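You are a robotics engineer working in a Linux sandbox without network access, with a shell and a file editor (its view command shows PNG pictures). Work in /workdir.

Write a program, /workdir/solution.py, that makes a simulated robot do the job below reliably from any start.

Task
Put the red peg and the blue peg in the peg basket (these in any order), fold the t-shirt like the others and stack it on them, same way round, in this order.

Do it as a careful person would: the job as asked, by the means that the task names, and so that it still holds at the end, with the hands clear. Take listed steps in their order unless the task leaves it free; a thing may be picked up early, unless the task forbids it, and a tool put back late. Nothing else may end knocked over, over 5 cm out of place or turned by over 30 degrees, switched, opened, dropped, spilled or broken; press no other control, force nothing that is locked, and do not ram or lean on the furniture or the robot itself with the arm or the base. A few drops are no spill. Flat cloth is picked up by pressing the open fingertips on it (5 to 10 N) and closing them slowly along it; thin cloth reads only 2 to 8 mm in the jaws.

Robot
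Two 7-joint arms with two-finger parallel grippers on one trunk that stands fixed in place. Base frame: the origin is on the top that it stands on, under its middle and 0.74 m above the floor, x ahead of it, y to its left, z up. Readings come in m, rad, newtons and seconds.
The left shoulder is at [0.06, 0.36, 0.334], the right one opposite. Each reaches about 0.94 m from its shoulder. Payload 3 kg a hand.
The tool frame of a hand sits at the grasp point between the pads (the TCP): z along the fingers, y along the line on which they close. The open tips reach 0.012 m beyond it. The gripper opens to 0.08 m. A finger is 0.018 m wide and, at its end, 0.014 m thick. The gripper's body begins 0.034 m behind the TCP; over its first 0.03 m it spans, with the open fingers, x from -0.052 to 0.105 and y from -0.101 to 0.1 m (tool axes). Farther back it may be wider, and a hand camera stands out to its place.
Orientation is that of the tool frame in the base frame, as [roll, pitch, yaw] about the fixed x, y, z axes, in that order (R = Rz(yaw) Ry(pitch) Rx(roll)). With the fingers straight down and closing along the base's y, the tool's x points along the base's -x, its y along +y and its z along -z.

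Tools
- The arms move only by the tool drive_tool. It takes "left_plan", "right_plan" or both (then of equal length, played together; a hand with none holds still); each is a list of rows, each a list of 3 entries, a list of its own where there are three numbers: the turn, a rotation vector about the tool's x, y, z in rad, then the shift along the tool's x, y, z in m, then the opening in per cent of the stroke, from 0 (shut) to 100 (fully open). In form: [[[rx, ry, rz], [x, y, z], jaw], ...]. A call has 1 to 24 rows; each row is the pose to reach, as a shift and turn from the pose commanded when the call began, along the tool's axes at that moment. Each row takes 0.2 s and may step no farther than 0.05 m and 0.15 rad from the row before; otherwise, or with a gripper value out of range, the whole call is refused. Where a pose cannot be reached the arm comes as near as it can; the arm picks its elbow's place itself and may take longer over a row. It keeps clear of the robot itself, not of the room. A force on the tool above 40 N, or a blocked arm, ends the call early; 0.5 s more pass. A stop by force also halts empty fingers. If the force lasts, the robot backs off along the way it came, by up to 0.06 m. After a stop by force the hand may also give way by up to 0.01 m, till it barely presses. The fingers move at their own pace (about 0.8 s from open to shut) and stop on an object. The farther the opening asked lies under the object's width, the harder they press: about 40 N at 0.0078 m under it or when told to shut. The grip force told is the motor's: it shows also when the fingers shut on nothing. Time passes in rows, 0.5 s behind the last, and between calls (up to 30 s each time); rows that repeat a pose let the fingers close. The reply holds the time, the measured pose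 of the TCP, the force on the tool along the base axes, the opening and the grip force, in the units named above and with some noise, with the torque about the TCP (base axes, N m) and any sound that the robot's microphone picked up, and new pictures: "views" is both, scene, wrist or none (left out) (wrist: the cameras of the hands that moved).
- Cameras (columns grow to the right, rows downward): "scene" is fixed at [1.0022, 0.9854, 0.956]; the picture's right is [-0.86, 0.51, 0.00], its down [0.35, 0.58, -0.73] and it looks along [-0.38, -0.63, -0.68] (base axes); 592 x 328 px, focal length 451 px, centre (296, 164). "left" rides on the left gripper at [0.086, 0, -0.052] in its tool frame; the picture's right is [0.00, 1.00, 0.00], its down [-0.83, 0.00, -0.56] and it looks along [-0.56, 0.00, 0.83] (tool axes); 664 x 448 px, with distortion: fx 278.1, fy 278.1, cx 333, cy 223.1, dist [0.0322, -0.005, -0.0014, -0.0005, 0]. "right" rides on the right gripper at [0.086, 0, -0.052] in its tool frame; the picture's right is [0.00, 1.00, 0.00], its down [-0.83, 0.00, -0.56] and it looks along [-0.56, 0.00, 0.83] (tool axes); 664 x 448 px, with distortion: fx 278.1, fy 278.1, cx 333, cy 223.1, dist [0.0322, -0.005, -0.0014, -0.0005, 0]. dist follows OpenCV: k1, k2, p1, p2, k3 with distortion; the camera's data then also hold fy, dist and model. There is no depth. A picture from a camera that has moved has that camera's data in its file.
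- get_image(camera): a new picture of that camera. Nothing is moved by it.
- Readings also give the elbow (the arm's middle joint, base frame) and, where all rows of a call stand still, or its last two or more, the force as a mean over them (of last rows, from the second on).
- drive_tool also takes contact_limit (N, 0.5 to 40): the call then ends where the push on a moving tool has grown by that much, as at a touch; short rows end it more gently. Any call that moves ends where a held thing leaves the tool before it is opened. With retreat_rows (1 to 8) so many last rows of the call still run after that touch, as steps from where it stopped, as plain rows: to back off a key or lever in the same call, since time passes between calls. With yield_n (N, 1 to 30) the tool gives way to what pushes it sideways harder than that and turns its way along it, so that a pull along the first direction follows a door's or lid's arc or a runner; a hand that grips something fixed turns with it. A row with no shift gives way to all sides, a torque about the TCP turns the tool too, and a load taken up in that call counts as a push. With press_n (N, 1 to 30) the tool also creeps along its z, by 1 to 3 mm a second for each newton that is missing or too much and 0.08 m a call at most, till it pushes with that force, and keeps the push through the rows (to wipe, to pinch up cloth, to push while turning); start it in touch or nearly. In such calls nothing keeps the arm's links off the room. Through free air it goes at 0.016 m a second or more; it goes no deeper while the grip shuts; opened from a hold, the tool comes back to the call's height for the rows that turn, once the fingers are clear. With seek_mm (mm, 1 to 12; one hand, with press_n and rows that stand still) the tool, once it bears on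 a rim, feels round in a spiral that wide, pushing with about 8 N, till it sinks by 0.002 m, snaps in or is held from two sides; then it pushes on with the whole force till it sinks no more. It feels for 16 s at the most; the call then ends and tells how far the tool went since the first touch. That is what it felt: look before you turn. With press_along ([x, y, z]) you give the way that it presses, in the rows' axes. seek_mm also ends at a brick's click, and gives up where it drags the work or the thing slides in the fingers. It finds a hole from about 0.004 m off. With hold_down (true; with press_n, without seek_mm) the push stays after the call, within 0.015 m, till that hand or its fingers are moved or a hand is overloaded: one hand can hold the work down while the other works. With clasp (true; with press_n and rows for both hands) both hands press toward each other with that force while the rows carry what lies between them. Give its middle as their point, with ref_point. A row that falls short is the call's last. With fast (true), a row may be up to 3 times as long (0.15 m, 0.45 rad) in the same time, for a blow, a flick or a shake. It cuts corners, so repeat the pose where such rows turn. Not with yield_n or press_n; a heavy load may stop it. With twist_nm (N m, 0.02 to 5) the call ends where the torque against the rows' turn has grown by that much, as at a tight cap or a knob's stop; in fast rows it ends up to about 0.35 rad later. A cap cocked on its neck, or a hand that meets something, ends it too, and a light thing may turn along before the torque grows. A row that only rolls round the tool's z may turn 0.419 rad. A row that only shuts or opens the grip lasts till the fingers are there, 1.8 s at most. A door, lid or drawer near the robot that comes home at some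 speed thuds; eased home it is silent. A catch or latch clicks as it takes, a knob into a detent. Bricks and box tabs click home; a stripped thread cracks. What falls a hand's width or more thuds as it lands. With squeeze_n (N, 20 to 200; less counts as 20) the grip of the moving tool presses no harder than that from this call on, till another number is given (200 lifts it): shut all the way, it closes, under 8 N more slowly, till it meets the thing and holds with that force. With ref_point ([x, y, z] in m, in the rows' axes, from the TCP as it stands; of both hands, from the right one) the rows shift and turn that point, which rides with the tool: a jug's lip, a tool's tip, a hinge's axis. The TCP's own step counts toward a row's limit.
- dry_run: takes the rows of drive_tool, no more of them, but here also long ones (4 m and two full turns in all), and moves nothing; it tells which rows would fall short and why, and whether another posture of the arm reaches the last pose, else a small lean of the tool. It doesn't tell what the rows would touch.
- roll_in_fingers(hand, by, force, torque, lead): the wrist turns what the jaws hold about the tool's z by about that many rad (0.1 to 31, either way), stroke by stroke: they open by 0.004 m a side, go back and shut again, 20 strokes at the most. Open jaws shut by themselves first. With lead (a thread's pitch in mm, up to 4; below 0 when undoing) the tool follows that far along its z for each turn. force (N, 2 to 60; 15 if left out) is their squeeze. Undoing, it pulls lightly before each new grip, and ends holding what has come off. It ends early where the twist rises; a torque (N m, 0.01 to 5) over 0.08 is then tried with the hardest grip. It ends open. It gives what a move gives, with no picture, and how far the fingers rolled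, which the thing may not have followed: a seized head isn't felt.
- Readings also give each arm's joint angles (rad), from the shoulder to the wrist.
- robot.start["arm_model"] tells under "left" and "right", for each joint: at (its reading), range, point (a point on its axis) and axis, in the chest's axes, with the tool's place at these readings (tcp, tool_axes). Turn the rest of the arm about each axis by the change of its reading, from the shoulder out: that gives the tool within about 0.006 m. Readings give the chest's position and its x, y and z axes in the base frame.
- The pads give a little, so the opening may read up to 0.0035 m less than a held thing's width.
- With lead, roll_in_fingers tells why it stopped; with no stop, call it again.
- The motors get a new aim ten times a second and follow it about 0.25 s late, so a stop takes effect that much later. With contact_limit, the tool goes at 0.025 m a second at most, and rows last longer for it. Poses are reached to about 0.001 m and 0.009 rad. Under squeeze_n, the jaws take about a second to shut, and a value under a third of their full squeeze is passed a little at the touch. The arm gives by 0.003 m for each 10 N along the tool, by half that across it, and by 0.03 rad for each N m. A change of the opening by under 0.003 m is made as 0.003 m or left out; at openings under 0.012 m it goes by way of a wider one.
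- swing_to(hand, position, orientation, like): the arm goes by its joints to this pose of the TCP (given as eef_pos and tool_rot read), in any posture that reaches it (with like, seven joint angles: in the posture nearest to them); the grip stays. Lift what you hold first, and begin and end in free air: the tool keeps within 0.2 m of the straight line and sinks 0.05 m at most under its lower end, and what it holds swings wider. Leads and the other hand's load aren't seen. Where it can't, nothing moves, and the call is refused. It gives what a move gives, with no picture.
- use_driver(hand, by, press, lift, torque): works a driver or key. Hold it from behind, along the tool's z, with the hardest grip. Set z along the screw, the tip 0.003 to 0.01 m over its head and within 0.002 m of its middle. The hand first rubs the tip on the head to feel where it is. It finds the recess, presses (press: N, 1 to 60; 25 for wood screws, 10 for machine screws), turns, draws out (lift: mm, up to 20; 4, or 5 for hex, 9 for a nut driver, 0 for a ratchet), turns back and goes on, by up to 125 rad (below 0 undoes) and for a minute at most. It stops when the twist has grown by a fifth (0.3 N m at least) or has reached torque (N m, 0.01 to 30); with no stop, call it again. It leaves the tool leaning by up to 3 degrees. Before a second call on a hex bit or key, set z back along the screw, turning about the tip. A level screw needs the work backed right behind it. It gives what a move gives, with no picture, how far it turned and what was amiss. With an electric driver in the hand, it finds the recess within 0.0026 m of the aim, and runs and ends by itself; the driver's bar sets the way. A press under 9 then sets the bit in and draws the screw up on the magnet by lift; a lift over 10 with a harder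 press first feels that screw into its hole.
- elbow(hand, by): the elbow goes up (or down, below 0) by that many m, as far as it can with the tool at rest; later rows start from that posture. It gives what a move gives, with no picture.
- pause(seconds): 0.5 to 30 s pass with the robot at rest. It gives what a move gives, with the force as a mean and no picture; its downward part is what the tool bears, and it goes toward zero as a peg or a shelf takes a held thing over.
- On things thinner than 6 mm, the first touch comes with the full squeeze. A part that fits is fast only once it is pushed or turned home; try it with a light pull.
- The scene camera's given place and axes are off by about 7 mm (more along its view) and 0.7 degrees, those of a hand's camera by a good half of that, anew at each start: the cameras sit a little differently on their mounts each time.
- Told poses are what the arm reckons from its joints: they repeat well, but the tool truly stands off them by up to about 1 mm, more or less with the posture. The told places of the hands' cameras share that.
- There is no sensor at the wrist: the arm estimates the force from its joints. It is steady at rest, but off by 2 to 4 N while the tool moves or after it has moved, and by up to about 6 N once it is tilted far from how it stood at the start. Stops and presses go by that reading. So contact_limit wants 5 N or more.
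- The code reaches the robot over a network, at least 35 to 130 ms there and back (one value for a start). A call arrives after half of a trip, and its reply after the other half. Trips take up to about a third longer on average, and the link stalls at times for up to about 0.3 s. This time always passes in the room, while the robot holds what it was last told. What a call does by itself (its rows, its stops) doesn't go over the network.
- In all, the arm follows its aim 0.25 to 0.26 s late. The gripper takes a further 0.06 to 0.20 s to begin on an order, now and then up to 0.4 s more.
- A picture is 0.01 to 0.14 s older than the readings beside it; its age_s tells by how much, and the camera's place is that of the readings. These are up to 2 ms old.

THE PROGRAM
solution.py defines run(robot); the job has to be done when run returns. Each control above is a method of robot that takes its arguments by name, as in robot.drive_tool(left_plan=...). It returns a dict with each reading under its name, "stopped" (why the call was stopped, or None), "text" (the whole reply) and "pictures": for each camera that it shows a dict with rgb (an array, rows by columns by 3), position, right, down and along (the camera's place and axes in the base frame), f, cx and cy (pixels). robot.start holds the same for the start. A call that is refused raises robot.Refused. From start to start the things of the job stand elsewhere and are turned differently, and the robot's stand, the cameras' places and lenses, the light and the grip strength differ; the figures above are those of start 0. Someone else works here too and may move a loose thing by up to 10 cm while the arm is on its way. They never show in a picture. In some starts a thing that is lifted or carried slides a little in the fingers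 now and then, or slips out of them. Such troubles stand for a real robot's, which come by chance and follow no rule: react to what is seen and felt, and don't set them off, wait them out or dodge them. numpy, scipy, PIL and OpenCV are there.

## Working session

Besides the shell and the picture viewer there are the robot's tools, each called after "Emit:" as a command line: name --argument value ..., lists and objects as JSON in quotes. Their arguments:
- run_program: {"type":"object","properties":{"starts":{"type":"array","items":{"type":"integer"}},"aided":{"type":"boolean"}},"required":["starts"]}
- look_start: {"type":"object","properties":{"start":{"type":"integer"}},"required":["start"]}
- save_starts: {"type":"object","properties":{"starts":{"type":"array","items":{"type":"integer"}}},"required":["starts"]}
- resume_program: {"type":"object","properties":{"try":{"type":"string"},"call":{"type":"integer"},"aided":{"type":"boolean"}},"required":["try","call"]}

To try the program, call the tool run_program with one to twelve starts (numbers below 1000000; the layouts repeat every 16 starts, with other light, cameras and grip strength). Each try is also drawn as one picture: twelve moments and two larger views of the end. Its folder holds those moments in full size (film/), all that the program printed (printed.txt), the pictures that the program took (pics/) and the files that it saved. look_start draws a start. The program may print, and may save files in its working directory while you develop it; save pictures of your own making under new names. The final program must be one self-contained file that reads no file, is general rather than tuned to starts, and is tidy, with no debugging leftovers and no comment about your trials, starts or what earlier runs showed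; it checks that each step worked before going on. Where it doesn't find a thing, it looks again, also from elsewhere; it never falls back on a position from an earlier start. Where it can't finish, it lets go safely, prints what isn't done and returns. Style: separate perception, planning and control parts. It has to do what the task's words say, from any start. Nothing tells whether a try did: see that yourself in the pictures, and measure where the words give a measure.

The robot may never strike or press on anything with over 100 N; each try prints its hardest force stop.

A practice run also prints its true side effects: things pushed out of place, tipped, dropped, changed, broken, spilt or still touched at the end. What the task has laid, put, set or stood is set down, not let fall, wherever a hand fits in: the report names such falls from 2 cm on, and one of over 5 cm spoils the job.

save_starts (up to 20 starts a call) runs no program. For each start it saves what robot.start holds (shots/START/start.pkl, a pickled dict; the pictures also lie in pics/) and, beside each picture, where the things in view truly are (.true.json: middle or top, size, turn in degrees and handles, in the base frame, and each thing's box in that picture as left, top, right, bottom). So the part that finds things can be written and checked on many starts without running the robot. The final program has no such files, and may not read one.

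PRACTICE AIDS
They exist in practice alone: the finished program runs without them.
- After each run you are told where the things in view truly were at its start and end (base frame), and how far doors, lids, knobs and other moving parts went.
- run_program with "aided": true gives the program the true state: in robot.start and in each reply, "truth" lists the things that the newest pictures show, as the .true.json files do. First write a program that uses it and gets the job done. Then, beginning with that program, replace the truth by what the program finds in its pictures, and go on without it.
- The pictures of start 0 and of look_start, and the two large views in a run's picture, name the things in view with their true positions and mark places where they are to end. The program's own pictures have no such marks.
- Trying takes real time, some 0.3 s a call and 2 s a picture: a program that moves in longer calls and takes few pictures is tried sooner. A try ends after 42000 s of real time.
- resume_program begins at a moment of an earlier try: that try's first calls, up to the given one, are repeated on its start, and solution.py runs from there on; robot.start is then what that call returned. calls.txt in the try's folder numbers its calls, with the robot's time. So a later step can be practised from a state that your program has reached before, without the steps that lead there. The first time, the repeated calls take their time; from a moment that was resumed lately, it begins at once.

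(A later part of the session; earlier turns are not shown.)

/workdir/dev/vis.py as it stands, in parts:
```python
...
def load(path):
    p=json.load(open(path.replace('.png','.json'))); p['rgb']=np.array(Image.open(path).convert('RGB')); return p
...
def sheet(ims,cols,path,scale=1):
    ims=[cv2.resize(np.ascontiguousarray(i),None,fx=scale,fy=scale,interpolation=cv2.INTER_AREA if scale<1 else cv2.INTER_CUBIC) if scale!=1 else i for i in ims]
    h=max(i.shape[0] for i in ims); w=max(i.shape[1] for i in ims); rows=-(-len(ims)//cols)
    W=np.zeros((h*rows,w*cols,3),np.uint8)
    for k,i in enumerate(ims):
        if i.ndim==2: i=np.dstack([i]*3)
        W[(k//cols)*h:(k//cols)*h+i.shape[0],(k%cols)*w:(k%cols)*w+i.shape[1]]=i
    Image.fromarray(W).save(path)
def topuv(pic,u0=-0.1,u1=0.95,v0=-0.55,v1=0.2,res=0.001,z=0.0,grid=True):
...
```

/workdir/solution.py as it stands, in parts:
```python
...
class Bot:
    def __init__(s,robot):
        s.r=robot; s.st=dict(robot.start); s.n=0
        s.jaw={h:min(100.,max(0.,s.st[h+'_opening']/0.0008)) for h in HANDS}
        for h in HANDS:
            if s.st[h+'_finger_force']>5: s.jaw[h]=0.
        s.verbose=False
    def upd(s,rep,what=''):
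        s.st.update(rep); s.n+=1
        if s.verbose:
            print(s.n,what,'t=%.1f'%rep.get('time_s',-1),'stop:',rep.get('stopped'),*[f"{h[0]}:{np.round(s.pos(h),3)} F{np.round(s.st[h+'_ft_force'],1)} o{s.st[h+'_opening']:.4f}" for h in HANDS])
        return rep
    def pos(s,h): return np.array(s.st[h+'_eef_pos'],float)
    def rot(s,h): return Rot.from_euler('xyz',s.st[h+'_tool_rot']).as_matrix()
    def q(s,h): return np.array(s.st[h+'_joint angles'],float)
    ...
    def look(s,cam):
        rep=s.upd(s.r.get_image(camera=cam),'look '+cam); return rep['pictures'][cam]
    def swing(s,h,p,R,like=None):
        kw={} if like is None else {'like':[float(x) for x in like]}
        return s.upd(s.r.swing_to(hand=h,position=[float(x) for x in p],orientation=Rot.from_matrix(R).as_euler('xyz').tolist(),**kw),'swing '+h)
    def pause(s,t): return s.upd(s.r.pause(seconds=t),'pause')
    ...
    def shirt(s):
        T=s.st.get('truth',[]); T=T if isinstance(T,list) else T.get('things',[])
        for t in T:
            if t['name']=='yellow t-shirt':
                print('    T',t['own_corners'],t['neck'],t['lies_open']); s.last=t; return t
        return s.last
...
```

View /workdir/view/a.png

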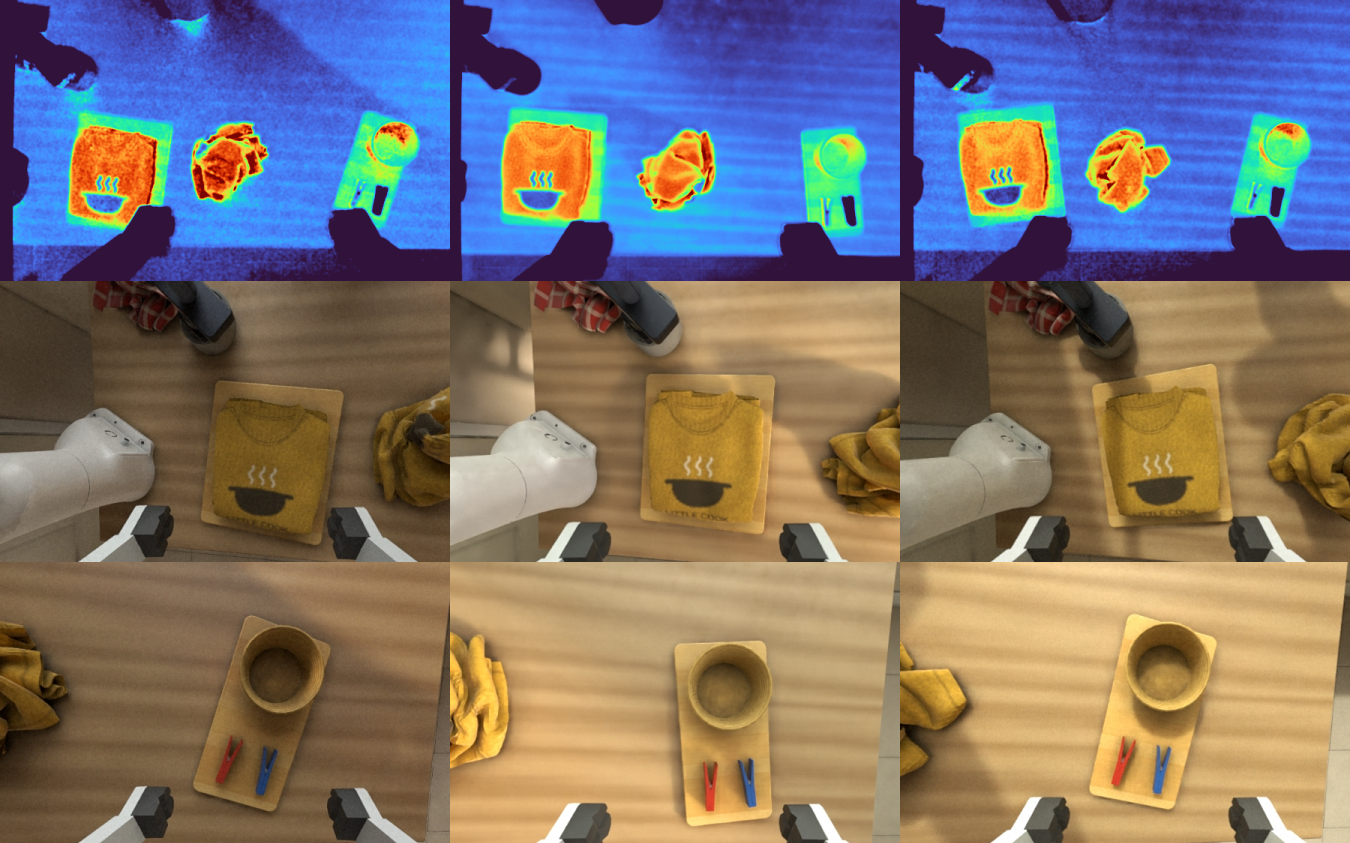

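```bash
cd /workdir
cat > dev/ctl.py <<'EOF'
import time
from dataclasses import dataclass, replace, field
import numpy as np
import cv2
from scipy import ndimage
from scipy.spatial.transform import Rotation

HANDS=('left','right')
SHOULDER={'left':np.array([0.06,0.36,0.334]),'right':np.array([0.06,-0.36,0.334])}
U=np.array([1.,1.])/np.sqrt(2); V=np.array([-1.,1.])/np.sqrt(2)
def uv(u,v): return u*U+v*V
def unit(v):
    v=np.asarray(v,float); return v/(np.linalg.norm(v)+1e-12)
def heading(v): return float(np.arctan2(v[1],v[0]))
def direction(a): return np.array([np.cos(a),np.sin(a)])
def perp(v): return np.array([-v[1],v[0]])
def wrap(a): return (a+np.pi)%(2*np.pi)-np.pi
def at(xy,z): return np.array([xy[0],xy[1],z],float)
def rotvec(v): return Rotation.from_rotvec(v).as_matrix()
def logrot(R): return Rotation.from_matrix(R).as_rotvec()
def azimuth(h,p): return heading(np.asarray(p)[:2]-SHOULDER[h][:2])
TWIST={'left':-0.785,'right':0.785}
def unwrap(h,p,phi):
    c=azimuth(h,p)+TWIST[h]; return c+wrap(phi-c)

@dataclass
class Pose:
    p: np.ndarray
    phi: float
    lean: np.ndarray=field(default_factory=lambda:np.zeros(2))
    jaw: float=0.08
    def matrix(s):
        c,n=np.cos(s.phi),np.sin(s.phi)
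        return rotvec([s.lean[1],-s.lean[0],0])@np.array([[-c,-n,0],[-n,c,0],[0,0,-1.]])
    def mix(s,o,t): return Pose(s.p+(o.p-s.p)*t,s.phi+(o.phi-s.phi)*t,s.lean+(o.lean-s.lean)*t,o.jaw)
    def z(s,z): return replace(s,p=at(s.p,z))
    def but(s,**k): return replace(s,**k)

def need_lean(h,p,limit=0.705):
    d=np.asarray(p)-SHOULDER[h]; r=np.hypot(d[0],d[1])
    for t in np.arange(0,1.4,0.02):
        if np.hypot(r-0.21*np.sin(t)-0.088*np.cos(t),d[2]+0.21*np.cos(t)-0.088*np.sin(t))<=limit: break
    return t
def reach(h,p,phi,jaw):
    return Pose(np.asarray(p,float),phi,need_lean(h,p,0.68)*direction(azimuth(h,p)),jaw)
def camera_pose(eye,phi):
    q=Pose(np.zeros(3),phi,-0.597*direction(phi)); q.p=np.asarray(eye)-q.matrix()@[0.086,0,-0.052]; return q

class Arms:
    def __init__(s,robot):
        s.r=robot; s.st=dict(robot.start); s.n=0
        s.jaw={h:0. if s.st[h+'_finger_force']>5 else min(0.08,s.st[h+'_opening']) for h in HANDS}
    def note(s,rep):
        s.st.update(rep); s.n+=1
        if rep['stopped']: print('STOP',s.n,rep['stopped'][:150])
        return rep
    def pos(s,h): return np.array(s.st[h+'_eef_pos'],float)
    def rot(s,h): return Rotation.from_euler('xyz',s.st[h+'_tool_rot']).as_matrix()
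    def force(s,h): return np.array(s.st[h+'_ft_force'],float)
    def opening(s,h): return s.st[h+'_opening']
    def pose(s,h):
        R=s.rot(h); z=R[:,2]; lean=unit(z[:2])*np.arccos(np.clip(-z[2],-1,1))
        x=rotvec([-lean[1],lean[0],0])@R[:,0]
        return Pose(s.pos(h),unwrap(h,s.pos(h),heading(-x)),lean,s.jaw[h])
    def play(s,rows,views=None,**kw):
        n=len(next(iter(rows.values()))); size=-(-n//-(-n//24))
        for a in range(0,n,size):
            args={}
            for h,path in rows.items():
                o=s.pose(h) if a==0 else path[a-1]; R=o.matrix()
                args[h+'_plan']=[[logrot(R.T@q.matrix()).tolist(),(R.T@(q.p-o.p)).tolist(),float(np.clip(q.jaw/0.0008,0,100))] for q in path[a:a+size]]
                s.jaw[h]=path[min(n,a+size)-1].jaw
            if views and a+size>=n: args['views']=views
            rep=s.note(s.r.drive_tool(**args,**kw))
            if rep['stopped']: break
        else:
            for h,path in rows.items():
                if np.linalg.norm(s.pos(h)-path[-1].p)>0.012: print('SHORT',s.n,h,np.round(s.pos(h)-path[-1].p,3))
        return rep
    def move(s,goals,step=0.046,hold=0,**kw):
        goals={h:(g if isinstance(g,list) else [g]) for h,g in goals.items()}
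        cur={h:s.pose(h) for h in goals}; rows={h:[] for h in goals}
        for i in range(max(map(len,goals.values()))):
            nxt={h:g[min(i,len(g)-1)] for h,g in goals.items()}
            n=max(1,*[int(np.ceil(max(np.linalg.norm(nxt[h].p-cur[h].p)/step,np.hypot(nxt[h].phi-cur[h].phi,np.linalg.norm(nxt[h].lean-cur[h].lean))/0.135))) for h in goals])
            for h in goals: rows[h]+=[cur[h].mix(nxt[h],(k+1)/n) for k in range(n)]
            cur=nxt
        for h in goals: rows[h]+=[rows[h][-1]]*hold
        return s.play(rows,**kw)
    def look(s,cam): return s.note(s.r.get_image(camera=cam))['pictures'][cam]
    def things(s):
        T=s.st.get('truth',[]); return T if isinstance(T,list) else T.get('things',[])
    def shirt(s):
        for t in s.things():
            if t['name']=='yellow t-shirt': s.last=t
        return s.last

def project(pic,P):
    d=np.asarray(P,float)-pic['position']; z=d@pic['along']; ok=z>0.01; z=np.where(ok,z,1)
    x=(d@pic['right'])/z; y=(d@pic['down'])/z
    if pic.get('dist') is not None:
        k1,k2,p1,p2,k3=pic['dist']; r2=np.minimum(x*x+y*y,4.0); g=1+k1*r2+k2*r2*r2+k3*r2**3
        x,y=x*g+2*p1*x*y+p2*(r2+2*x*x),y*g+p1*(r2+2*y*y)+2*p2*x*y
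    return np.where(ok[...,None],np.stack([pic['f']*x+pic['cx'],pic.get('fy',pic['f'])*y+pic['cy']],-1),-1e4)
_V,_U=np.meshgrid(np.arange(0.25,-0.55,-0.002),np.arange(-0.2,1.0,0.002),indexing='ij')
GRID=_U[...,None]*U+_V[...,None]*V
def cloth_points(pic,z=0.005,near=None):
    p=project(pic,np.dstack([GRID,np.full(_U.shape,z)])).astype(np.float32)
    im=cv2.GaussianBlur(cv2.remap(pic['rgb'],p[...,0],p[...,1],cv2.INTER_LINEAR).astype(np.float32),(0,0),1)+4
    f=np.log(im[...,1]/im[...,2]); t=np.percentile(f[(f>0.12)&(im[...,0]>im[...,1]*1.08)],35)
    m=ndimage.binary_fill_holes(ndimage.binary_opening(f>t+0.47,iterations=2))
    lab,n=ndimage.label(m); best=max(range(1,n+1),key=lambda i:np.sum((lab==i)&(np.linalg.norm(GRID-near,axis=-1)<0.13)))
    return GRID[lab==best]
EOF
cat > dev/e7.py <<'EOF'
PARK=Pose(np.array([0.5,-0.35,0.3]),0.)
def survey(b):
    L=b.pose('left'); R=b.pose('right')
    b.move({'left':[L.z(max(L.p[2],0.15)),camera_pose(at(uv(0.46,-0.27),0.55),-0.785)],'right':[R.z(max(R.p[2],0.15)),PARK]}); return b.look('left')
def grasp_pose(h,xy,phi,jaw,extra=0.):
    phi=unwrap(h,xy,phi); t=need_lean(h,at(xy,0.013)); d=direction(phi); k=d@direction(azimuth(h,xy))
    t=t/max(abs(k),0.5)*np.sign(k)+extra
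    return Pose(at(xy,0.012*np.cos(t)+0.007*abs(np.sin(t))+0.0005),phi,t*d,jaw)
def pinch(b,G,press=False,dz=0.):
    b.move({h:[b.pose(h).z(max(0.12,b.pos(h)[2])),g.z(0.12),g.z(0.035)] for h,g in G.items()})
    f0={h:b.force(h)[2] for h in G}
    b.move({h:g.z(g.p[2]+dz) for h,g in G.items()},step=0.012)
    f1={h:b.force(h)[2] for h in G}
    if press:
        for h in G:
            q=b.pose(h); b.play({h:[q]*2+[q.but(jaw=q.jaw*t) for t in (0.75,0.5,0.25,0,0)]},press_n=7)
    else:
        b.play({h:[b.pose(h).but(jaw=0.)] for h in G})
    print('pinch %.0f'%b.st['time_s'],*[f'{h[0]} F{f1[h]-f0[h]:.0f}/{b.force(h)[2]-f0[h]:.0f} z{b.pos(h)[2]*1e3:.1f} o{b.opening(h)*1e3:.1f}' for h in G])
def release(b,hands,jaw=0.03):
    b.play({h:[b.pose(h).but(jaw=jaw)] for h in hands})
    b.move({h:b.pose(h).z(0.14) for h in hands})
def run(robot):
    b=Arms(robot); t0=time.time(); t=b.shirt()
    var={51:0,45:1,59:2,64:3}[int([x for x in b.things() if x['name']=='red peg'][0]['yaw'])]; print('variant',var)
    press=var==3
    S=sorted([np.array(c[:2]) for c in t['own_corners'][2:]],key=lambda c:-c[1])
    b.move({'right':PARK})
    pinch(b,{'left':grasp_pose('left',S[0],-0.5,0.048)},press,0.005)
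    b.move({'left':b.pose('left').but(p=np.array([0.5,0.3,0.08]))},views='scene'); t=b.shirt()
    s=max([np.array(c[:2]) for c in t['own_corners'][2:]],key=lambda c:-c[1])
    pinch(b,{'right':grasp_pose('right',s,0.,0.048)},press,0.003)
    uc=0.46
    def two(w,v,z,phi): return {'left':reach('left',at(uv(uc+w,v),z),phi[0],0),'right':reach('right',at(uv(uc-w,v),z),phi[1],0)}
    def path(*ws): return {h:[w[h] for w in ws] for h in HANDS}
    ph=(-0.785,-0.5)
    b.move(path({h:b.pose(h).z(0.25) for h in HANDS},two(0.24,-0.4,0.42,ph),two(0.24,-0.4,0.36,ph),two(0.24,-0.06,0.08,ph),two(0.24,-0.03,0.03,ph)))
    release(b,HANDS,0.05); survey(b); t=b.shirt()
    H=sorted([np.array(c[:2]) for c in t['own_corners'][:2]],key=lambda c:-c[1])
    e=unit(H[0]-H[1]); n=perp(e); a=heading(e)
    pinch(b,{'left':grasp_pose('left',H[0]-0.014*e+0.006*n,a,0.045),'right':grasp_pose('right',H[1]+0.014*e+0.006*n,a,0.045)},press)
    w=0.157; ph=(0.785,0.785)
    b.move(path(two(w,-0.22,0.3,ph),two(w,-0.02,0.5,ph),two(w,0.0,0.46,ph)))
    b.move(path(two(w,-0.36,0.09,ph),two(w,-0.43,0.025,ph)))
    release(b,HANDS)
    pic=survey(b); t=b.shirt(); print(t['own_corners'],t['neck'],t['lies_open'],'call',b.n)
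    H=sorted([np.array(c[:2]) for c in t['own_corners'][:2]],key=lambda c:-c[1])
    o=(H[0]+H[1])/2; A=unit(np.array(t['neck'][:2])-o); B=-perp(A)
    P=cloth_points(pic,near=o+0.25*A); pa=(P-o)@A; pb=(P-o)@B
    F=0.103
    for side in (1,-1):
        k=(pa>0.33)&(pa<0.36); bs=np.percentile(side*pb[k],99.5)-0.008
        k=(pa>0.02)&(pa<0.04); bh=np.percentile(side*pb[k],99.5)-0.008
        spec={'left':(0.345,bs),'right':(0.012,bh)}; print('side',side,np.round([bs,bh],3))
        phi=heading(B); G={}; rows={}
        for h,(ga,gb) in spec.items():
            xy=o+ga*A+side*gb*B; ex=0.; ph=phi
            if var==1 and not (h=='right' and side>0): ex=-0.3*side
            if var==2 and not (h=='right' and side>0): ph=phi-np.pi/2
            if var==2 and h=='left' and side>0: ph=phi-np.pi/2
            G[h]=g=grasp_pose(h,xy,ph,0.036,ex); r=gb-F; rows[h]=[]
            for th in np.linspace(0,np.pi,9)[1:]:
                p=at(o+ga*A+side*(F+r*np.cos(th))*B,0.014+0.012*th/np.pi+0.75*r*np.sin(th))
                lean=g.lean+(0.3*side*B-g.lean)*th/np.pi if var==1 else g.lean
                rows[h].append(Pose(p,g.phi,lean,0.))
        pinch(b,G,press); b.move(rows); release(b,HANDS); survey(b)
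    phi=heading(B); G={'left':grasp_pose('left',o+0.006*A+0.085*B,phi+np.pi,0.05),'right':grasp_pose('right',o+0.006*A-0.085*B,phi,0.05)}
    pinch(b,G,press,0.002); rows={}
    for h,g in G.items():
        rows[h]=[Pose(at(g.p[:2]+A*0.22*(1-np.cos(th)),0.016+0.02*th/np.pi+0.17*np.sin(th)),g.phi,g.lean*0,0.) for th in np.linspace(0,np.pi,15)[1:]]
    b.move(rows); release(b,HANDS); pic=survey(b); print('folded at call',b.n)
    pile=[x for x in b.things() if x['name'].startswith('folded')]
    P=cloth_points(pic,near=o+0.33*A); pa=(P-o)@A; pb=(P-o)@B
    a0=np.percentile(pa[abs(pb)<0.03],0.5); mid=np.mean(np.percentile(pb[pa<a0+0.08],[1,99])); print('bundle',np.round([a0,pa.max(),*np.percentile(pb,[0.5,99.5])],3))
    if not pile:
        b.move({'left':camera_pose(at(uv(0.15,-0.25),0.5),-0.785)}); b.look('left'); pile=[x for x in b.things() if x['name'].startswith('folded')]
    pile=max(pile,key=lambda x:x['centre'][2]); c=np.array(pile['centre'][:2]); D=direction(np.radians(pile['yaw']+90))
    g=grasp_pose('left',o+(a0+0.012)*A+mid*B,heading(B),0.065)
    pinch(b,{'left':g},press,0.004)
    ph=unwrap('left',c,heading(-perp(D))-np.pi); print('phi',g.phi,ph)
    b.move({'left':[Pose(at(g.p[:2]+0.08*A,0.16),g.phi,jaw=0),Pose(at(g.p[:2]+0.18*A,0.33),g.phi,jaw=0),Pose(at(c+0.13*D,0.33),ph,jaw=0)]},views='scene')
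    b.move({'left':[Pose(at(c+0.13*D,0.28),ph,jaw=0),Pose(at(c-0.06*D,0.12),ph,jaw=0),Pose(at(c-0.115*D,0.072),ph,jaw=0)]},step=0.03,views='scene')
    release(b,['left'],0.06)
    b.move({'left':camera_pose(at(c,0.42),-0.785)}); b.look('left')
    t=b.shirt(); print(t['corners'],t['top_z'],round(time.time()-t0))
EOF
cat dev/ctl.py dev/e7.py > solution.py; python3 -m py_compile solution.py
```

```text
(no output)
```

Emit:
run_program --starts '[1,2,5,8]' --aided true

```text
start 1: the program ran to its end; ended at 139 s after 57 calls; force stops 0; side effects: none; picture: runs/009_start1/film.png
truly, at the start (base frame, m): red peg middle [0.77, 0.308, 0.018], turned 51.0 degrees; peg basket top [0.67, 0.414, 0.015], turned -125.0 degrees; blue peg middle [0.804, 0.357, 0.018], turned 60.0 degrees; yellow t-shirt middle [0.473, 0.121, 0.035], its own corners (two of the hem, then the upper outer ends) [[0.419, 0.181, 0.002], [0.486, 0.141, 0.001], [0.415, 0.04, 0.001], [0.482, 0.216, 0.003]], the middle of its top edge [0.5, 0.019, 0.002], 17% lying open; peg basket middle [0.67, 0.414, 0.033], turned -125.0 degrees
truly, at the end (base frame, m): red peg middle [0.77, 0.308, 0.018], turned 51.0 degrees; peg basket top [0.67, 0.414, 0.015], turned -125.0 degrees; blue peg middle [0.804, 0.357, 0.018], turned 60.0 degrees; yellow t-shirt middle [0.309, -0.135, 0.072], its own corners (two of the hem, then the upper outer ends) [[0.192, -0.125, 0.053], [0.27, -0.039, 0.059], [0.309, -0.116, 0.078], [0.298, -0.123, 0.094]], the middle of its top edge [0.212, -0.075, 0.053], 20% lying open; folded yellow t-shirt middle [0.268, -0.12, 0.041], turned 60.0 degrees; folded yellow t-shirt middle [0.251, -0.122, 0.02], turned 57.0 degrees; shirt board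 middle [0.261, -0.12, 0.005], turned 59.0 degrees
variant 0
pinch 8 l F8/10 z21.1 o4.0
pinch 16 r F8/7 z18.0 o2.6
pinch 37 l F1/2 z14.6 o2.4 r F3/5 z14.5 o2.6
[[0.749, 0.14, 0.011], [0.52, -0.102, 0.01], [0.272, 0.125, 0.001], [0.531, 0.402, 0.007]] [0.316, 0.322, 0.002] 0.89 call 23
side 1 [0.216 0.162]
pinch 67 l F7/6 z16.6 o4.2 r F4/5 z18.0 o4.0
side -1 [0.184 0.164]
pinch 83 l F9/12 z17.0 o5.4 r F3/5 z14.8 o2.8
pinch 101 l F4/3 z15.8 o3.2 r F1/1 z14.8 o1.2
SHORT 43 left [ 0.013 -0.01   0.058]
SHORT 43 right [ 0.01  -0.008  0.049]
folded at call 47
bundle [ 0.247  0.488 -0.086  0.082]
pinch 122 l F20/18 z23.1 o8.8
phi 0.8103326567209701 -2.0943951023931953
SHORT 56 left [ 0.037 -0.015 -0.106]
[[0.339, -0.238, 0.077], [0.425, -0.12, 0.071], [0.22, -0.019, 0.053], [0.173, -0.149, 0.058]] 0.11 1094

start 2: the program ran to its end; ended at 131 s after 56 calls; force stops 1, the hardest at 45 N; side effects: none; picture: runs/009_start2/film.png
truly, at the start (base frame, m): red peg middle [0.81, 0.317, 0.018], turned 45.0 degrees; peg basket top [0.721, 0.433, 0.015], turned -130.0 degrees; blue peg middle [0.849, 0.363, 0.018], turned 54.0 degrees; yellow t-shirt middle [0.473, 0.121, 0.035], its own corners (two of the hem, then the upper outer ends) [[0.419, 0.181, 0.002], [0.486, 0.141, 0.001], [0.415, 0.04, 0.001], [0.482, 0.215, 0.003]], the middle of its top edge [0.5, 0.019, 0.002], 17% lying open; peg basket middle [0.721, 0.433, 0.033], turned -130.0 degrees
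truly, at the end (base frame, m): red peg middle [0.81, 0.317, 0.018], turned 45.0 degrees; peg basket top [0.721, 0.433, 0.015], turned -130.0 degrees; blue peg middle [0.849, 0.363, 0.018], turned 54.0 degrees; yellow t-shirt middle [0.27, 0.183, 0.036], its own corners (two of the hem, then the upper outer ends) [[0.165, 0.264, 0.01], [0.274, 0.232, 0.001], [0.233, 0.198, 0.027], [0.288, 0.176, 0.024]], the middle of its top edge [0.291, 0.183, 0.001], 15% lying open; folded yellow t-shirt middle [0.243, -0.108, 0.041], turned 43.0 degrees; folded yellow t-shirt middle [0.236, -0.102, 0.02], turned 40.0 degrees; shirt board middle [0.237, -0.105, 0.005], turned 42.0 degrees
variant 1
pinch 9 l F7/6 z21.1 o4.3
pinch 18 r F7/6 z18.0 o2.3
pinch 39 l F2/7 z14.3 o3.2 r F3/5 z14.6 o2.9
[[0.765, 0.133, 0.002], [0.534, -0.112, 0.009], [0.271, 0.094, 0.001], [0.555, 0.436, 0.008]] [0.312, 0.32, 0.002] 0.93 call 23
side 1 [0.247 0.164]
pinch 60 l F1/2 z15.0 o3.4 r F5/6 z16.8 o3.2
side -1 [0.196 0.163]
STOP 33 stopped in row 2 (left hand): the force on the tool passed its limit at 45 N (the readings are from after the stop); the commanded pose is now the mea
pinch 87 l F-2/-1 z26.8 o2.9 r F-1/-1 z23.6 o2.0
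pinch 103 l F-0/-1 z14.3 o0.0 r F3/4 z15.8 o4.3
STOP 43 stopped in row 17 (left hand): the arm was blocked (forearm on something outside); the commanded pose is now the measured one
folded at call 47
bundle [ 0.228  0.466 -0.114  0.08 ]
pinch 121 l F23/19 z22.7 o6.6
phi 0.8286478380525437 -2.3911010752322315
STOP 51 stopped in row 17 (left hand): the arm was blocked; the commanded pose is now the measured one
STOP 52 stopped in row 2 (left hand): the arm was blocked (forearm on something outside); the commanded pose is now the measured one
[[0.361, 0.111, 0.039], [0.29, 0.265, 0.01], [0.162, 0.269, 0.003], [0.222, 0.126, 0.058]] 0.108 906

start 5: the program ran to its end; ended at 137 s after 57 calls; force stops 0; side effects: none; picture: runs/009_start5/film.png
truly, at the start (base frame, m): red peg middle [0.794, 0.296, 0.018], turned 59.0 degrees; peg basket top [0.679, 0.386, 0.015], turned -116.0 degrees; blue peg middle [0.82, 0.35, 0.018], turned 68.0 degrees; yellow t-shirt middle [0.473, 0.121, 0.035], its own corners (two of the hem, then the upper outer ends) [[0.419, 0.181, 0.002], [0.486, 0.141, 0.001], [0.415, 0.04, 0.001], [0.482, 0.216, 0.003]], the middle of its top edge [0.5, 0.019, 0.002], 17% lying open; peg basket middle [0.679, 0.386, 0.033], turned -116.0 degrees; peg board middle [0.74, 0.356, 0.005], turned 64.0 degrees
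truly, at the end (base frame, m): red peg middle [0.794, 0.296, 0.018], turned 59.0 degrees; peg basket top [0.679, 0.386, 0.015], turned -116.0 degrees; blue peg middle [0.82, 0.35, 0.018], turned 68.0 degrees; yellow t-shirt middle [0.256, -0.128, 0.073], its own corners (two of the hem, then the upper outer ends) [[0.342, -0.11, 0.062], [0.245, -0.041, 0.056], [0.238, -0.073, 0.075], [0.23, -0.057, 0.083]], the middle of its top edge [0.178, -0.041, 0.058], 21% lying open; folded yellow t-shirt middle [0.258, -0.136, 0.041], turned 42.0 degrees; folded yellow t-shirt middle [0.251, -0.129, 0.02], turned 39.0 degrees; shirt board middle [0.252, -0.133, 0.005], turned 40.0 degrees
variant 2
pinch 8 l F9/10 z21.3 o4.3
pinch 16 r F5/5 z18.2 o2.2
pinch 38 l F5/4 z14.8 o2.5 r F6/5 z14.7 o3.2
[[0.769, 0.126, 0.002], [0.528, -0.111, 0.008], [0.262, 0.099, 0.001], [0.55, 0.443, 0.008]] [0.311, 0.317, 0.003] 0.93 call 23
side 1 [0.24  0.153]
pinch 68 l F4/7 z14.7 o2.9 r F4/6 z17.0 o3.8
side -1 [0.208 0.178]
pinch 85 l F6/6 z17.6 o2.7 r F5/5 z15.1 o1.8
pinch 103 l F4/3 z15.2 o0.0 r F5/5 z16.5 o3.8
STOP 43 stopped in row 18 (left hand): the arm was blocked (forearm on something outside); the commanded pose is now the measured one
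folded at call 47
bundle [ 0.221  0.465 -0.127  0.075]
pinch 121 l F20/20 z24.5 o3.5
phi 0.8286478380525442 -2.4085543677521746
SHORT 56 left [ 0.032 -0.039 -0.131]
[[0.353, -0.184, 0.063], [0.242, 0.0, 0.066], [0.133, -0.067, 0.052], [0.239, -0.264, 0.075]] 0.106 931

start 8: the program ran to its end; ended at 169 s after 61 calls; force stops 1, the hardest at 50 N; side effects: none; picture: runs/009_start8/film.png
truly, at the start (base frame, m): red peg middle [0.795, 0.317, 0.018], turned 64.0 degrees; peg basket top [0.674, 0.398, 0.015], turned -112.0 degrees; blue peg middle [0.818, 0.373, 0.018], turned 73.0 degrees; yellow t-shirt middle [0.473, 0.121, 0.035], its own corners (two of the hem, then the upper outer ends) [[0.419, 0.181, 0.002], [0.486, 0.141, 0.001], [0.415, 0.04, 0.001], [0.482, 0.216, 0.003]], the middle of its top edge [0.5, 0.019, 0.002], 17% lying open; peg basket middle [0.674, 0.398, 0.033], turned -112.0 degrees
truly, at the end (base frame, m): red peg middle [0.795, 0.317, 0.018], turned 64.0 degrees; peg basket top [0.674, 0.398, 0.015], turned -112.0 degrees; blue peg middle [0.818, 0.373, 0.018], turned 73.0 degrees; yellow t-shirt middle [0.287, -0.05, 0.051], its own corners (two of the hem, then the upper outer ends) [[0.353, -0.219, 0.094], [0.397, -0.217, 0.05], [0.296, 0.028, 0.031], [0.299, 0.025, 0.016]], the middle of its top edge [0.348, 0.098, 0.002], 28% lying open; folded yellow t-shirt middle [0.268, -0.137, 0.041], turned 50.0 degrees; folded yellow t-shirt middle [0.254, -0.134, 0.02], turned 47.0 degrees; shirt board middle [0.262, -0.136, 0.005], turned 48.0 degrees
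variant 3
pinch 10 l F13/6 z22.3 o4.4
pinch 24 r F8/6 z17.8 o4.3
pinch 59 l F4/7 z15.3 o4.3 r F3/8 z14.7 o3.7
[[0.769, 0.127, 0.002], [0.527, -0.119, 0.009], [0.263, 0.124, 0.004], [0.533, 0.423, 0.022]] [0.309, 0.324, 0.002] 0.93 call 24
side 1 [0.209 0.16 ]
pinch 92 l F6/7 z16.5 o8.5 r F3/8 z16.9 o7.5
side -1 [0.205 0.174]
pinch 116 l F0/7 z16.1 o4.1 r F1/8 z14.1 o7.8
pinch 137 l F2/7 z14.6 o0.0 r F-0/8 z12.2 o23.0
STOP 47 stopped in row 2 (right hand): the force on the tool passed its limit at 50 N (the readings are from after the stop); the commanded pose is now the me
folded at call 51
bundle [-0.013  0.461 -0.078  0.087]
pinch 154 l F4/7 z17.2 o5.8
phi 0.8142217415214654 -2.2689280275926285
SHORT 60 left [ 0.042 -0.032 -0.134]
[[0.394, -0.221, 0.04], [0.321, 0.148, 0.002], [0.297, 0.15, 0.005], [0.241, -0.182, 0.06]] 0.11 1207
```

```bash
cd /workdir; cat > dev/tops.py <<'EOF'
import sys,glob,os; sys.path.insert(0,'/workdir/dev')
from vis import *
ims=[]; cols=0
for d in sorted(glob.glob('/workdir/runs/%s*'%sys.argv[1])):
    f=[x for x in sorted(glob.glob(d+'/pics/*left.png')) if '000_' not in os.path.basename(x)]
    f=f[int(sys.argv[2]):]; cols=max(cols,len(f)); ims.append(f)
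out=[]
for f in ims:
    for k in range(cols):
        if k<len(f):
            last=k==len(f)-1
            out.append(topuv(load(f[k]),u0=-0.18 if last else 0.17,u1=0.42 if last else 0.77,v0=-0.5,v1=0.1,res=0.0022,grid=False,z=0.05 if last else 0.005))
        else: out.append(np.zeros((10,10,3),np.uint8))
sheet(out,cols,'/workdir/view/a.png')
EOF
python3 dev/tops.py 009 1
```

```text
(no output)
```

View /workdir/view/a.png

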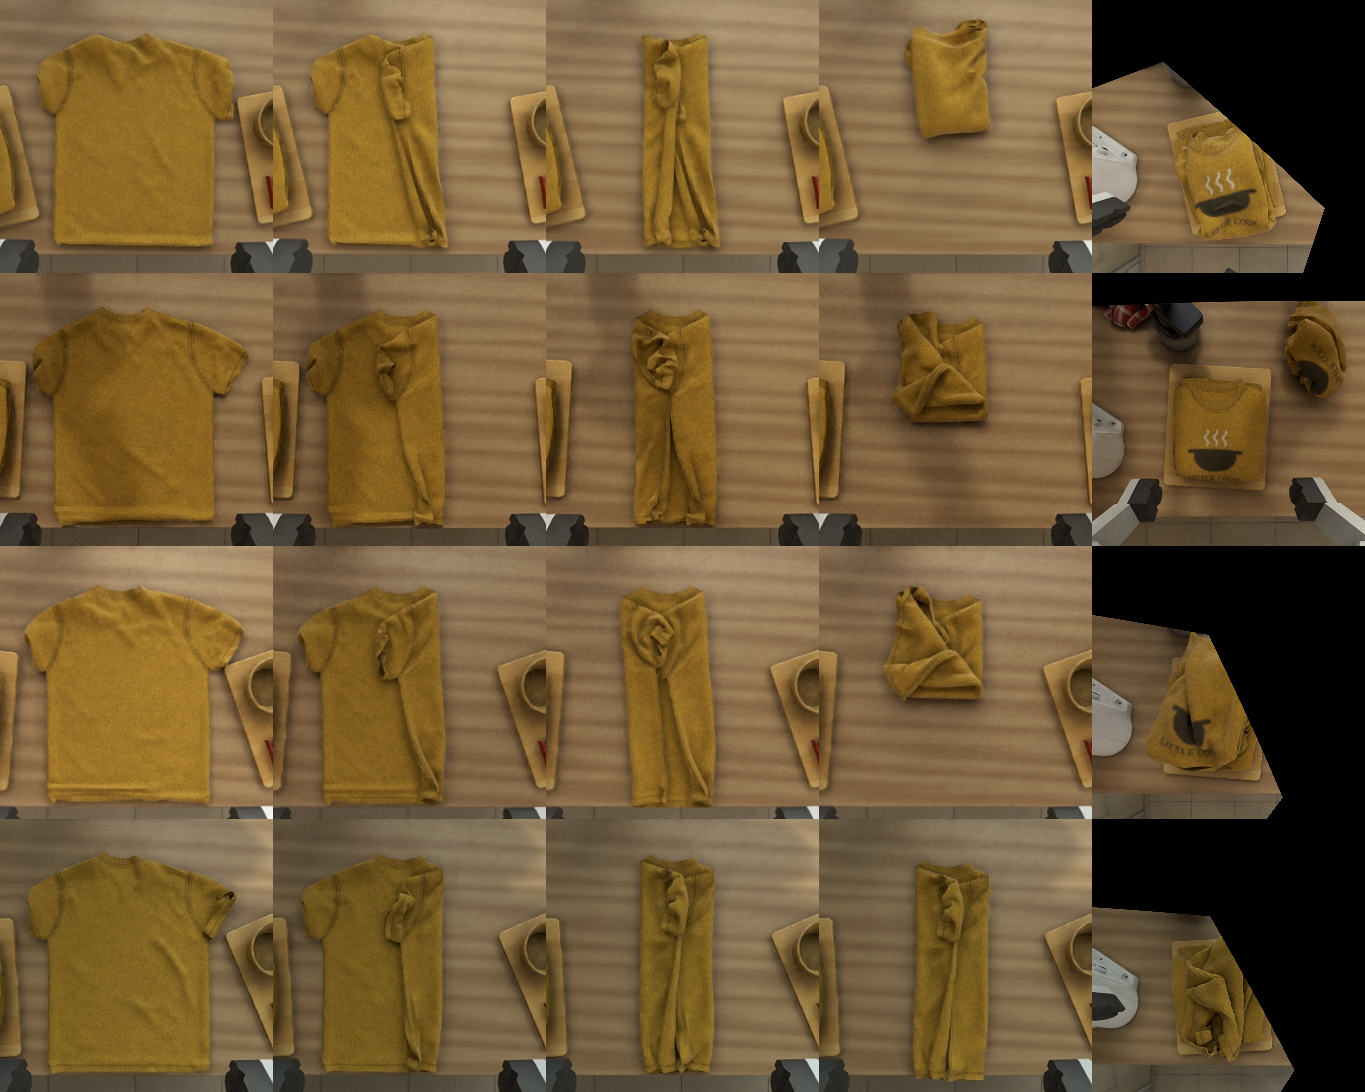

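```bash
cd /workdir; ls runs/009_start5/film runs/009_start1/film | tr '\n' ' '; python3 -c "
import sys,glob; sys.path.insert(0,'dev')
from vis import *
f=sorted(glob.glob('runs/009_start1/film/*'))[7:]+sorted(glob.glob('runs/009_start1/pics/*scene.png'))[-2:]+sorted(glob.glob('runs/009_start5/film/*'))[7:]
sheet([cv2.resize(np.array(Image.open(x).convert('RGB')),(460,255)) for x in f],3,'view/a.png')
"
```

```text
runs/009_start1/film: 00_0s.png 01_10s.png 02_23s.png 03_36s.png 04_51s.png 05_67s.png 06_72s.png 07_88s.png 08_99s.png 09_114s.png 10_131s.png 11_139s.png  runs/009_start5/film: 00_0s.png 01_10s.png 02_23s.png 03_36s.png 04_52s.png 05_68s.png 06_78s.png 07_90s.png 08_101s.png 09_114s.png 10_129s.png 11_137s.png 
```

View /workdir/view/a.png

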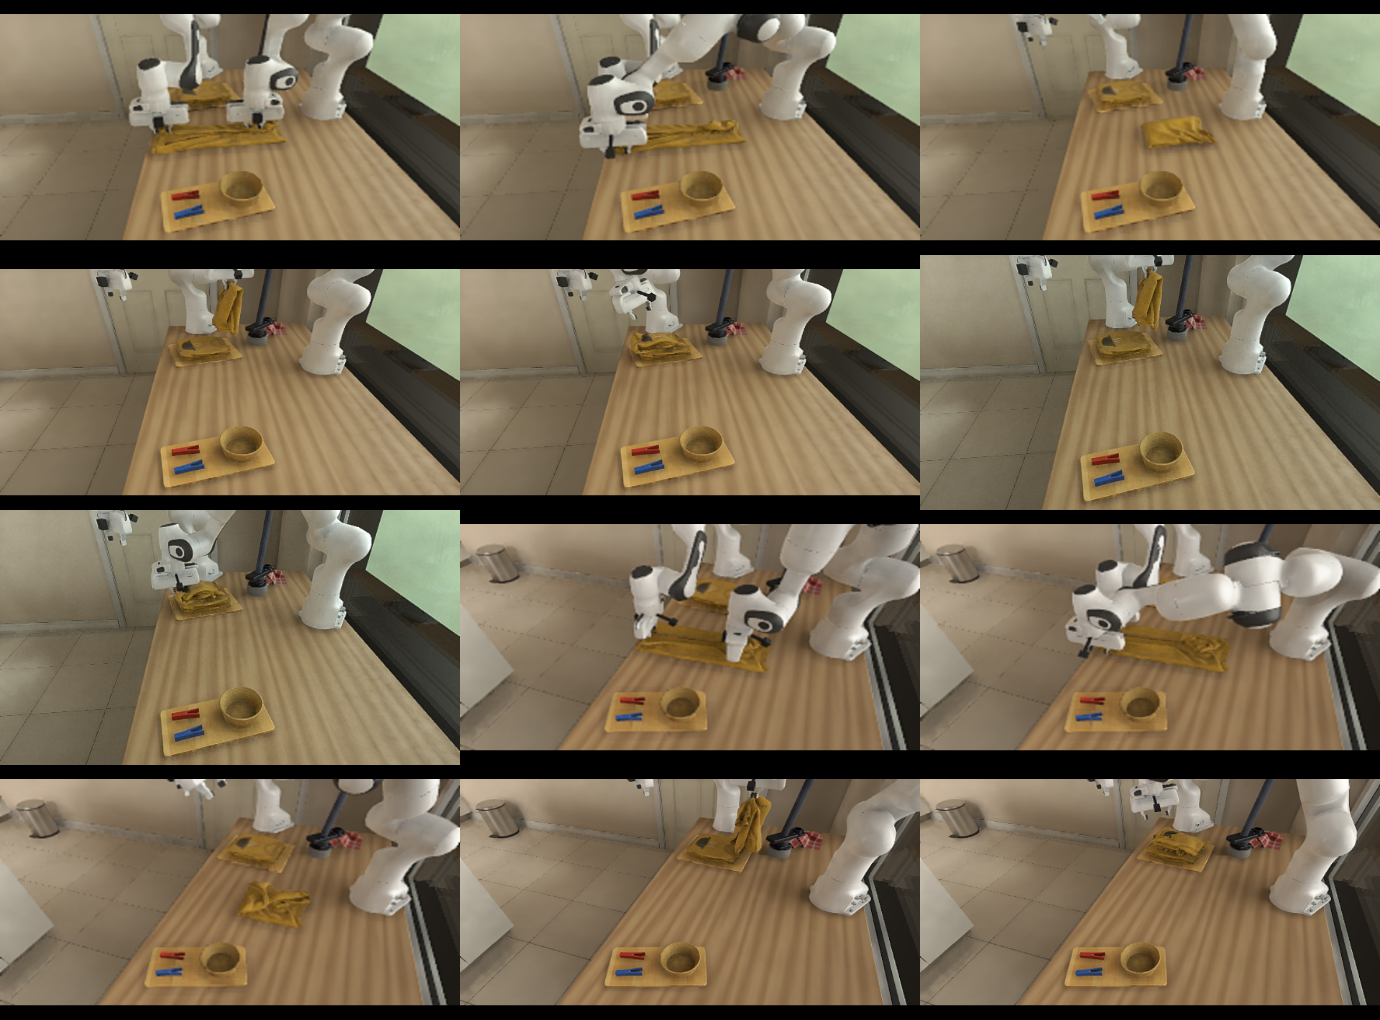

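```bash
cd /workdir
python3 -c "
import sys,glob; sys.path.insert(0,'dev')
from vis import *
f=sorted(glob.glob('runs/009_start1/pics/*left.png'))[-2:]
a=[load(f[0])['rgb'][20:220,230:430],load(f[1])['rgb'][100:448,100:600]]
a[0]=cv2.resize(a[0],None,fx=2.5,fy=2.5,interpolation=cv2.INTER_CUBIC)
a[1]=cv2.resize(a[1],None,fx=1.4,fy=1.4,interpolation=cv2.INTER_CUBIC)
sheet(a,2,'view/a.png')
"
```

```text
(no output)
```

View /workdir/view/a.png

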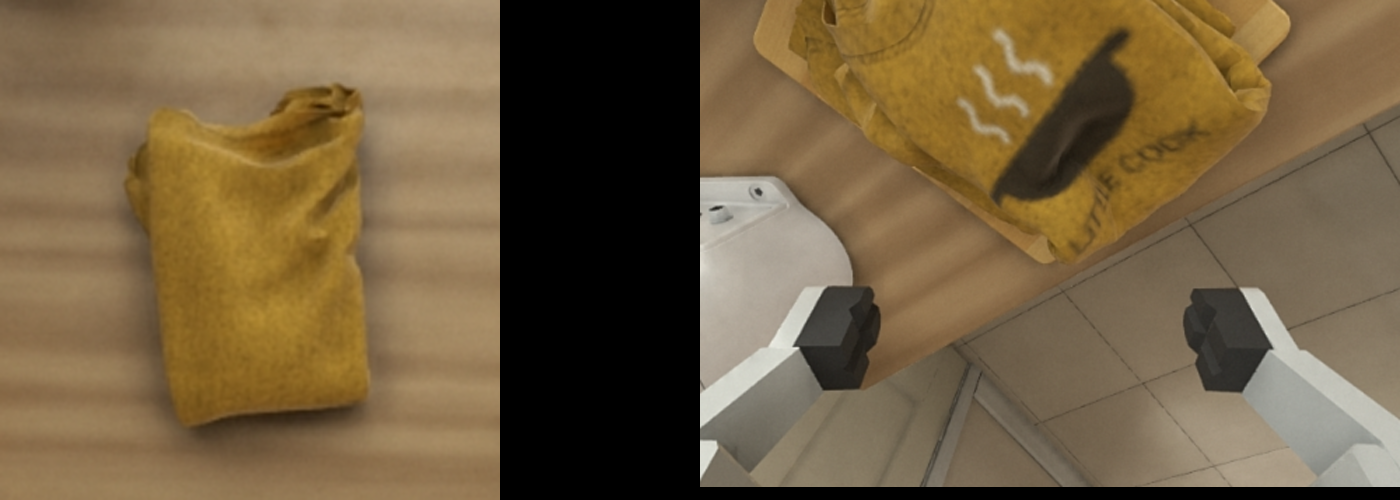

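```bash
cd /workdir
cat > dev/e8.py <<'EOF'
PARK=Pose(np.array([0.5,-0.35,0.3]),0.)
def log(b,what):
    print(what.ljust(9),*[f"{h[0]} {np.round(b.st[h+'_joint angles'],1).tolist()}".replace(', ',' ') for h in HANDS],'Lel',np.round(b.st['left_elbow'],2))
def run(robot):
    b=Arms(robot)
    b.move({'right':PARK,'left':[Pose(np.array([0.45,0.12,0.25]),-0.5),Pose(np.array([0.45,0.12,0.06]),-0.5)]})
    b.play({'left':[b.pose('left').but(jaw=0.)]})
    b.move({'left':[b.pose('left').z(0.36),Pose(at(uv(0.85,0.12),0.36),0.5,jaw=0.),Pose(at(uv(0.85,0.12),0.08),0.5,jaw=0.)]})
    b.play({'left':[b.pose('left').but(jaw=0.08)]})
    b.move({'left':b.pose('left').z(0.3)}); robot.pause(seconds=2)
    def P(h,u,v,z,phi): return reach(h,at(uv(u,v),z),unwrap(h,uv(u,v),phi),0.03)
    def S(): b.move({'left':[b.pose('left').z(max(0.15,b.pos('left')[2])),camera_pose(at(uv(0.46,-0.27),0.55),-0.785)],'right':[b.pose('right').z(max(0.15,b.pos('right')[2])),PARK]}); log(b,'survey')
    def two(what,*w):
        b.move({'left':[P('left',*x[0]) for x in w],'right':[P('right',*x[1]) for x in w]}); log(b,what)
    S()
    two('hem',((0.62,-0.4,0.15,0.785),(0.3,-0.4,0.15,0.785)),((0.62,-0.4,0.03,0.785),(0.3,-0.4,0.03,0.785)))
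    two('up',((0.62,-0.22,0.3,0.785),(0.3,-0.22,0.3,0.785)),((0.62,0,0.5,0.785),(0.3,0,0.5,0.785)))
    two('laid',((0.62,-0.43,0.03,0.785),(0.3,-0.43,0.03,0.785)))
    S()
    two('far',((0.67,-0.1,0.15,-0.785),(0.62,-0.43,0.15,0.785)),((0.67,-0.1,0.07,-0.785),(0.62,-0.43,0.03,0.785)))
    two('farend',((0.47,-0.1,0.03,-0.785),(0.54,-0.43,0.03,0.785)))
    S()
    two('near',((0.25,-0.1,0.15,-0.785),(0.3,-0.43,0.15,-0.785)),((0.25,-0.1,0.03,-0.785),(0.3,-0.43,0.03,-0.785)))
    two('nearend',((0.45,-0.1,0.03,-0.785),(0.38,-0.43,0.03,-0.785)))
    S()
    two('half',((0.545,-0.43,0.15,-2.356),(0.375,-0.43,0.15,0.785)),((0.545,-0.43,0.03,-2.356),(0.375,-0.43,0.03,0.785)))
    two('halfmid',((0.545,-0.2,0.2,-2.356),(0.375,-0.2,0.2,0.785)))
    two('halfend',((0.545,0.01,0.035,-2.356),(0.375,0.01,0.035,0.785))); print(b.st['text'][:400] if b.st['stopped'] else [l for l in b.st['text'].split('\n') if ':' not in l or 'short' in l])
    b.look('scene')
    S()
EOF
cat dev/ctl.py dev/e8.py > solution.py; python3 -m py_compile solution.py
```

```text
(no output)
```

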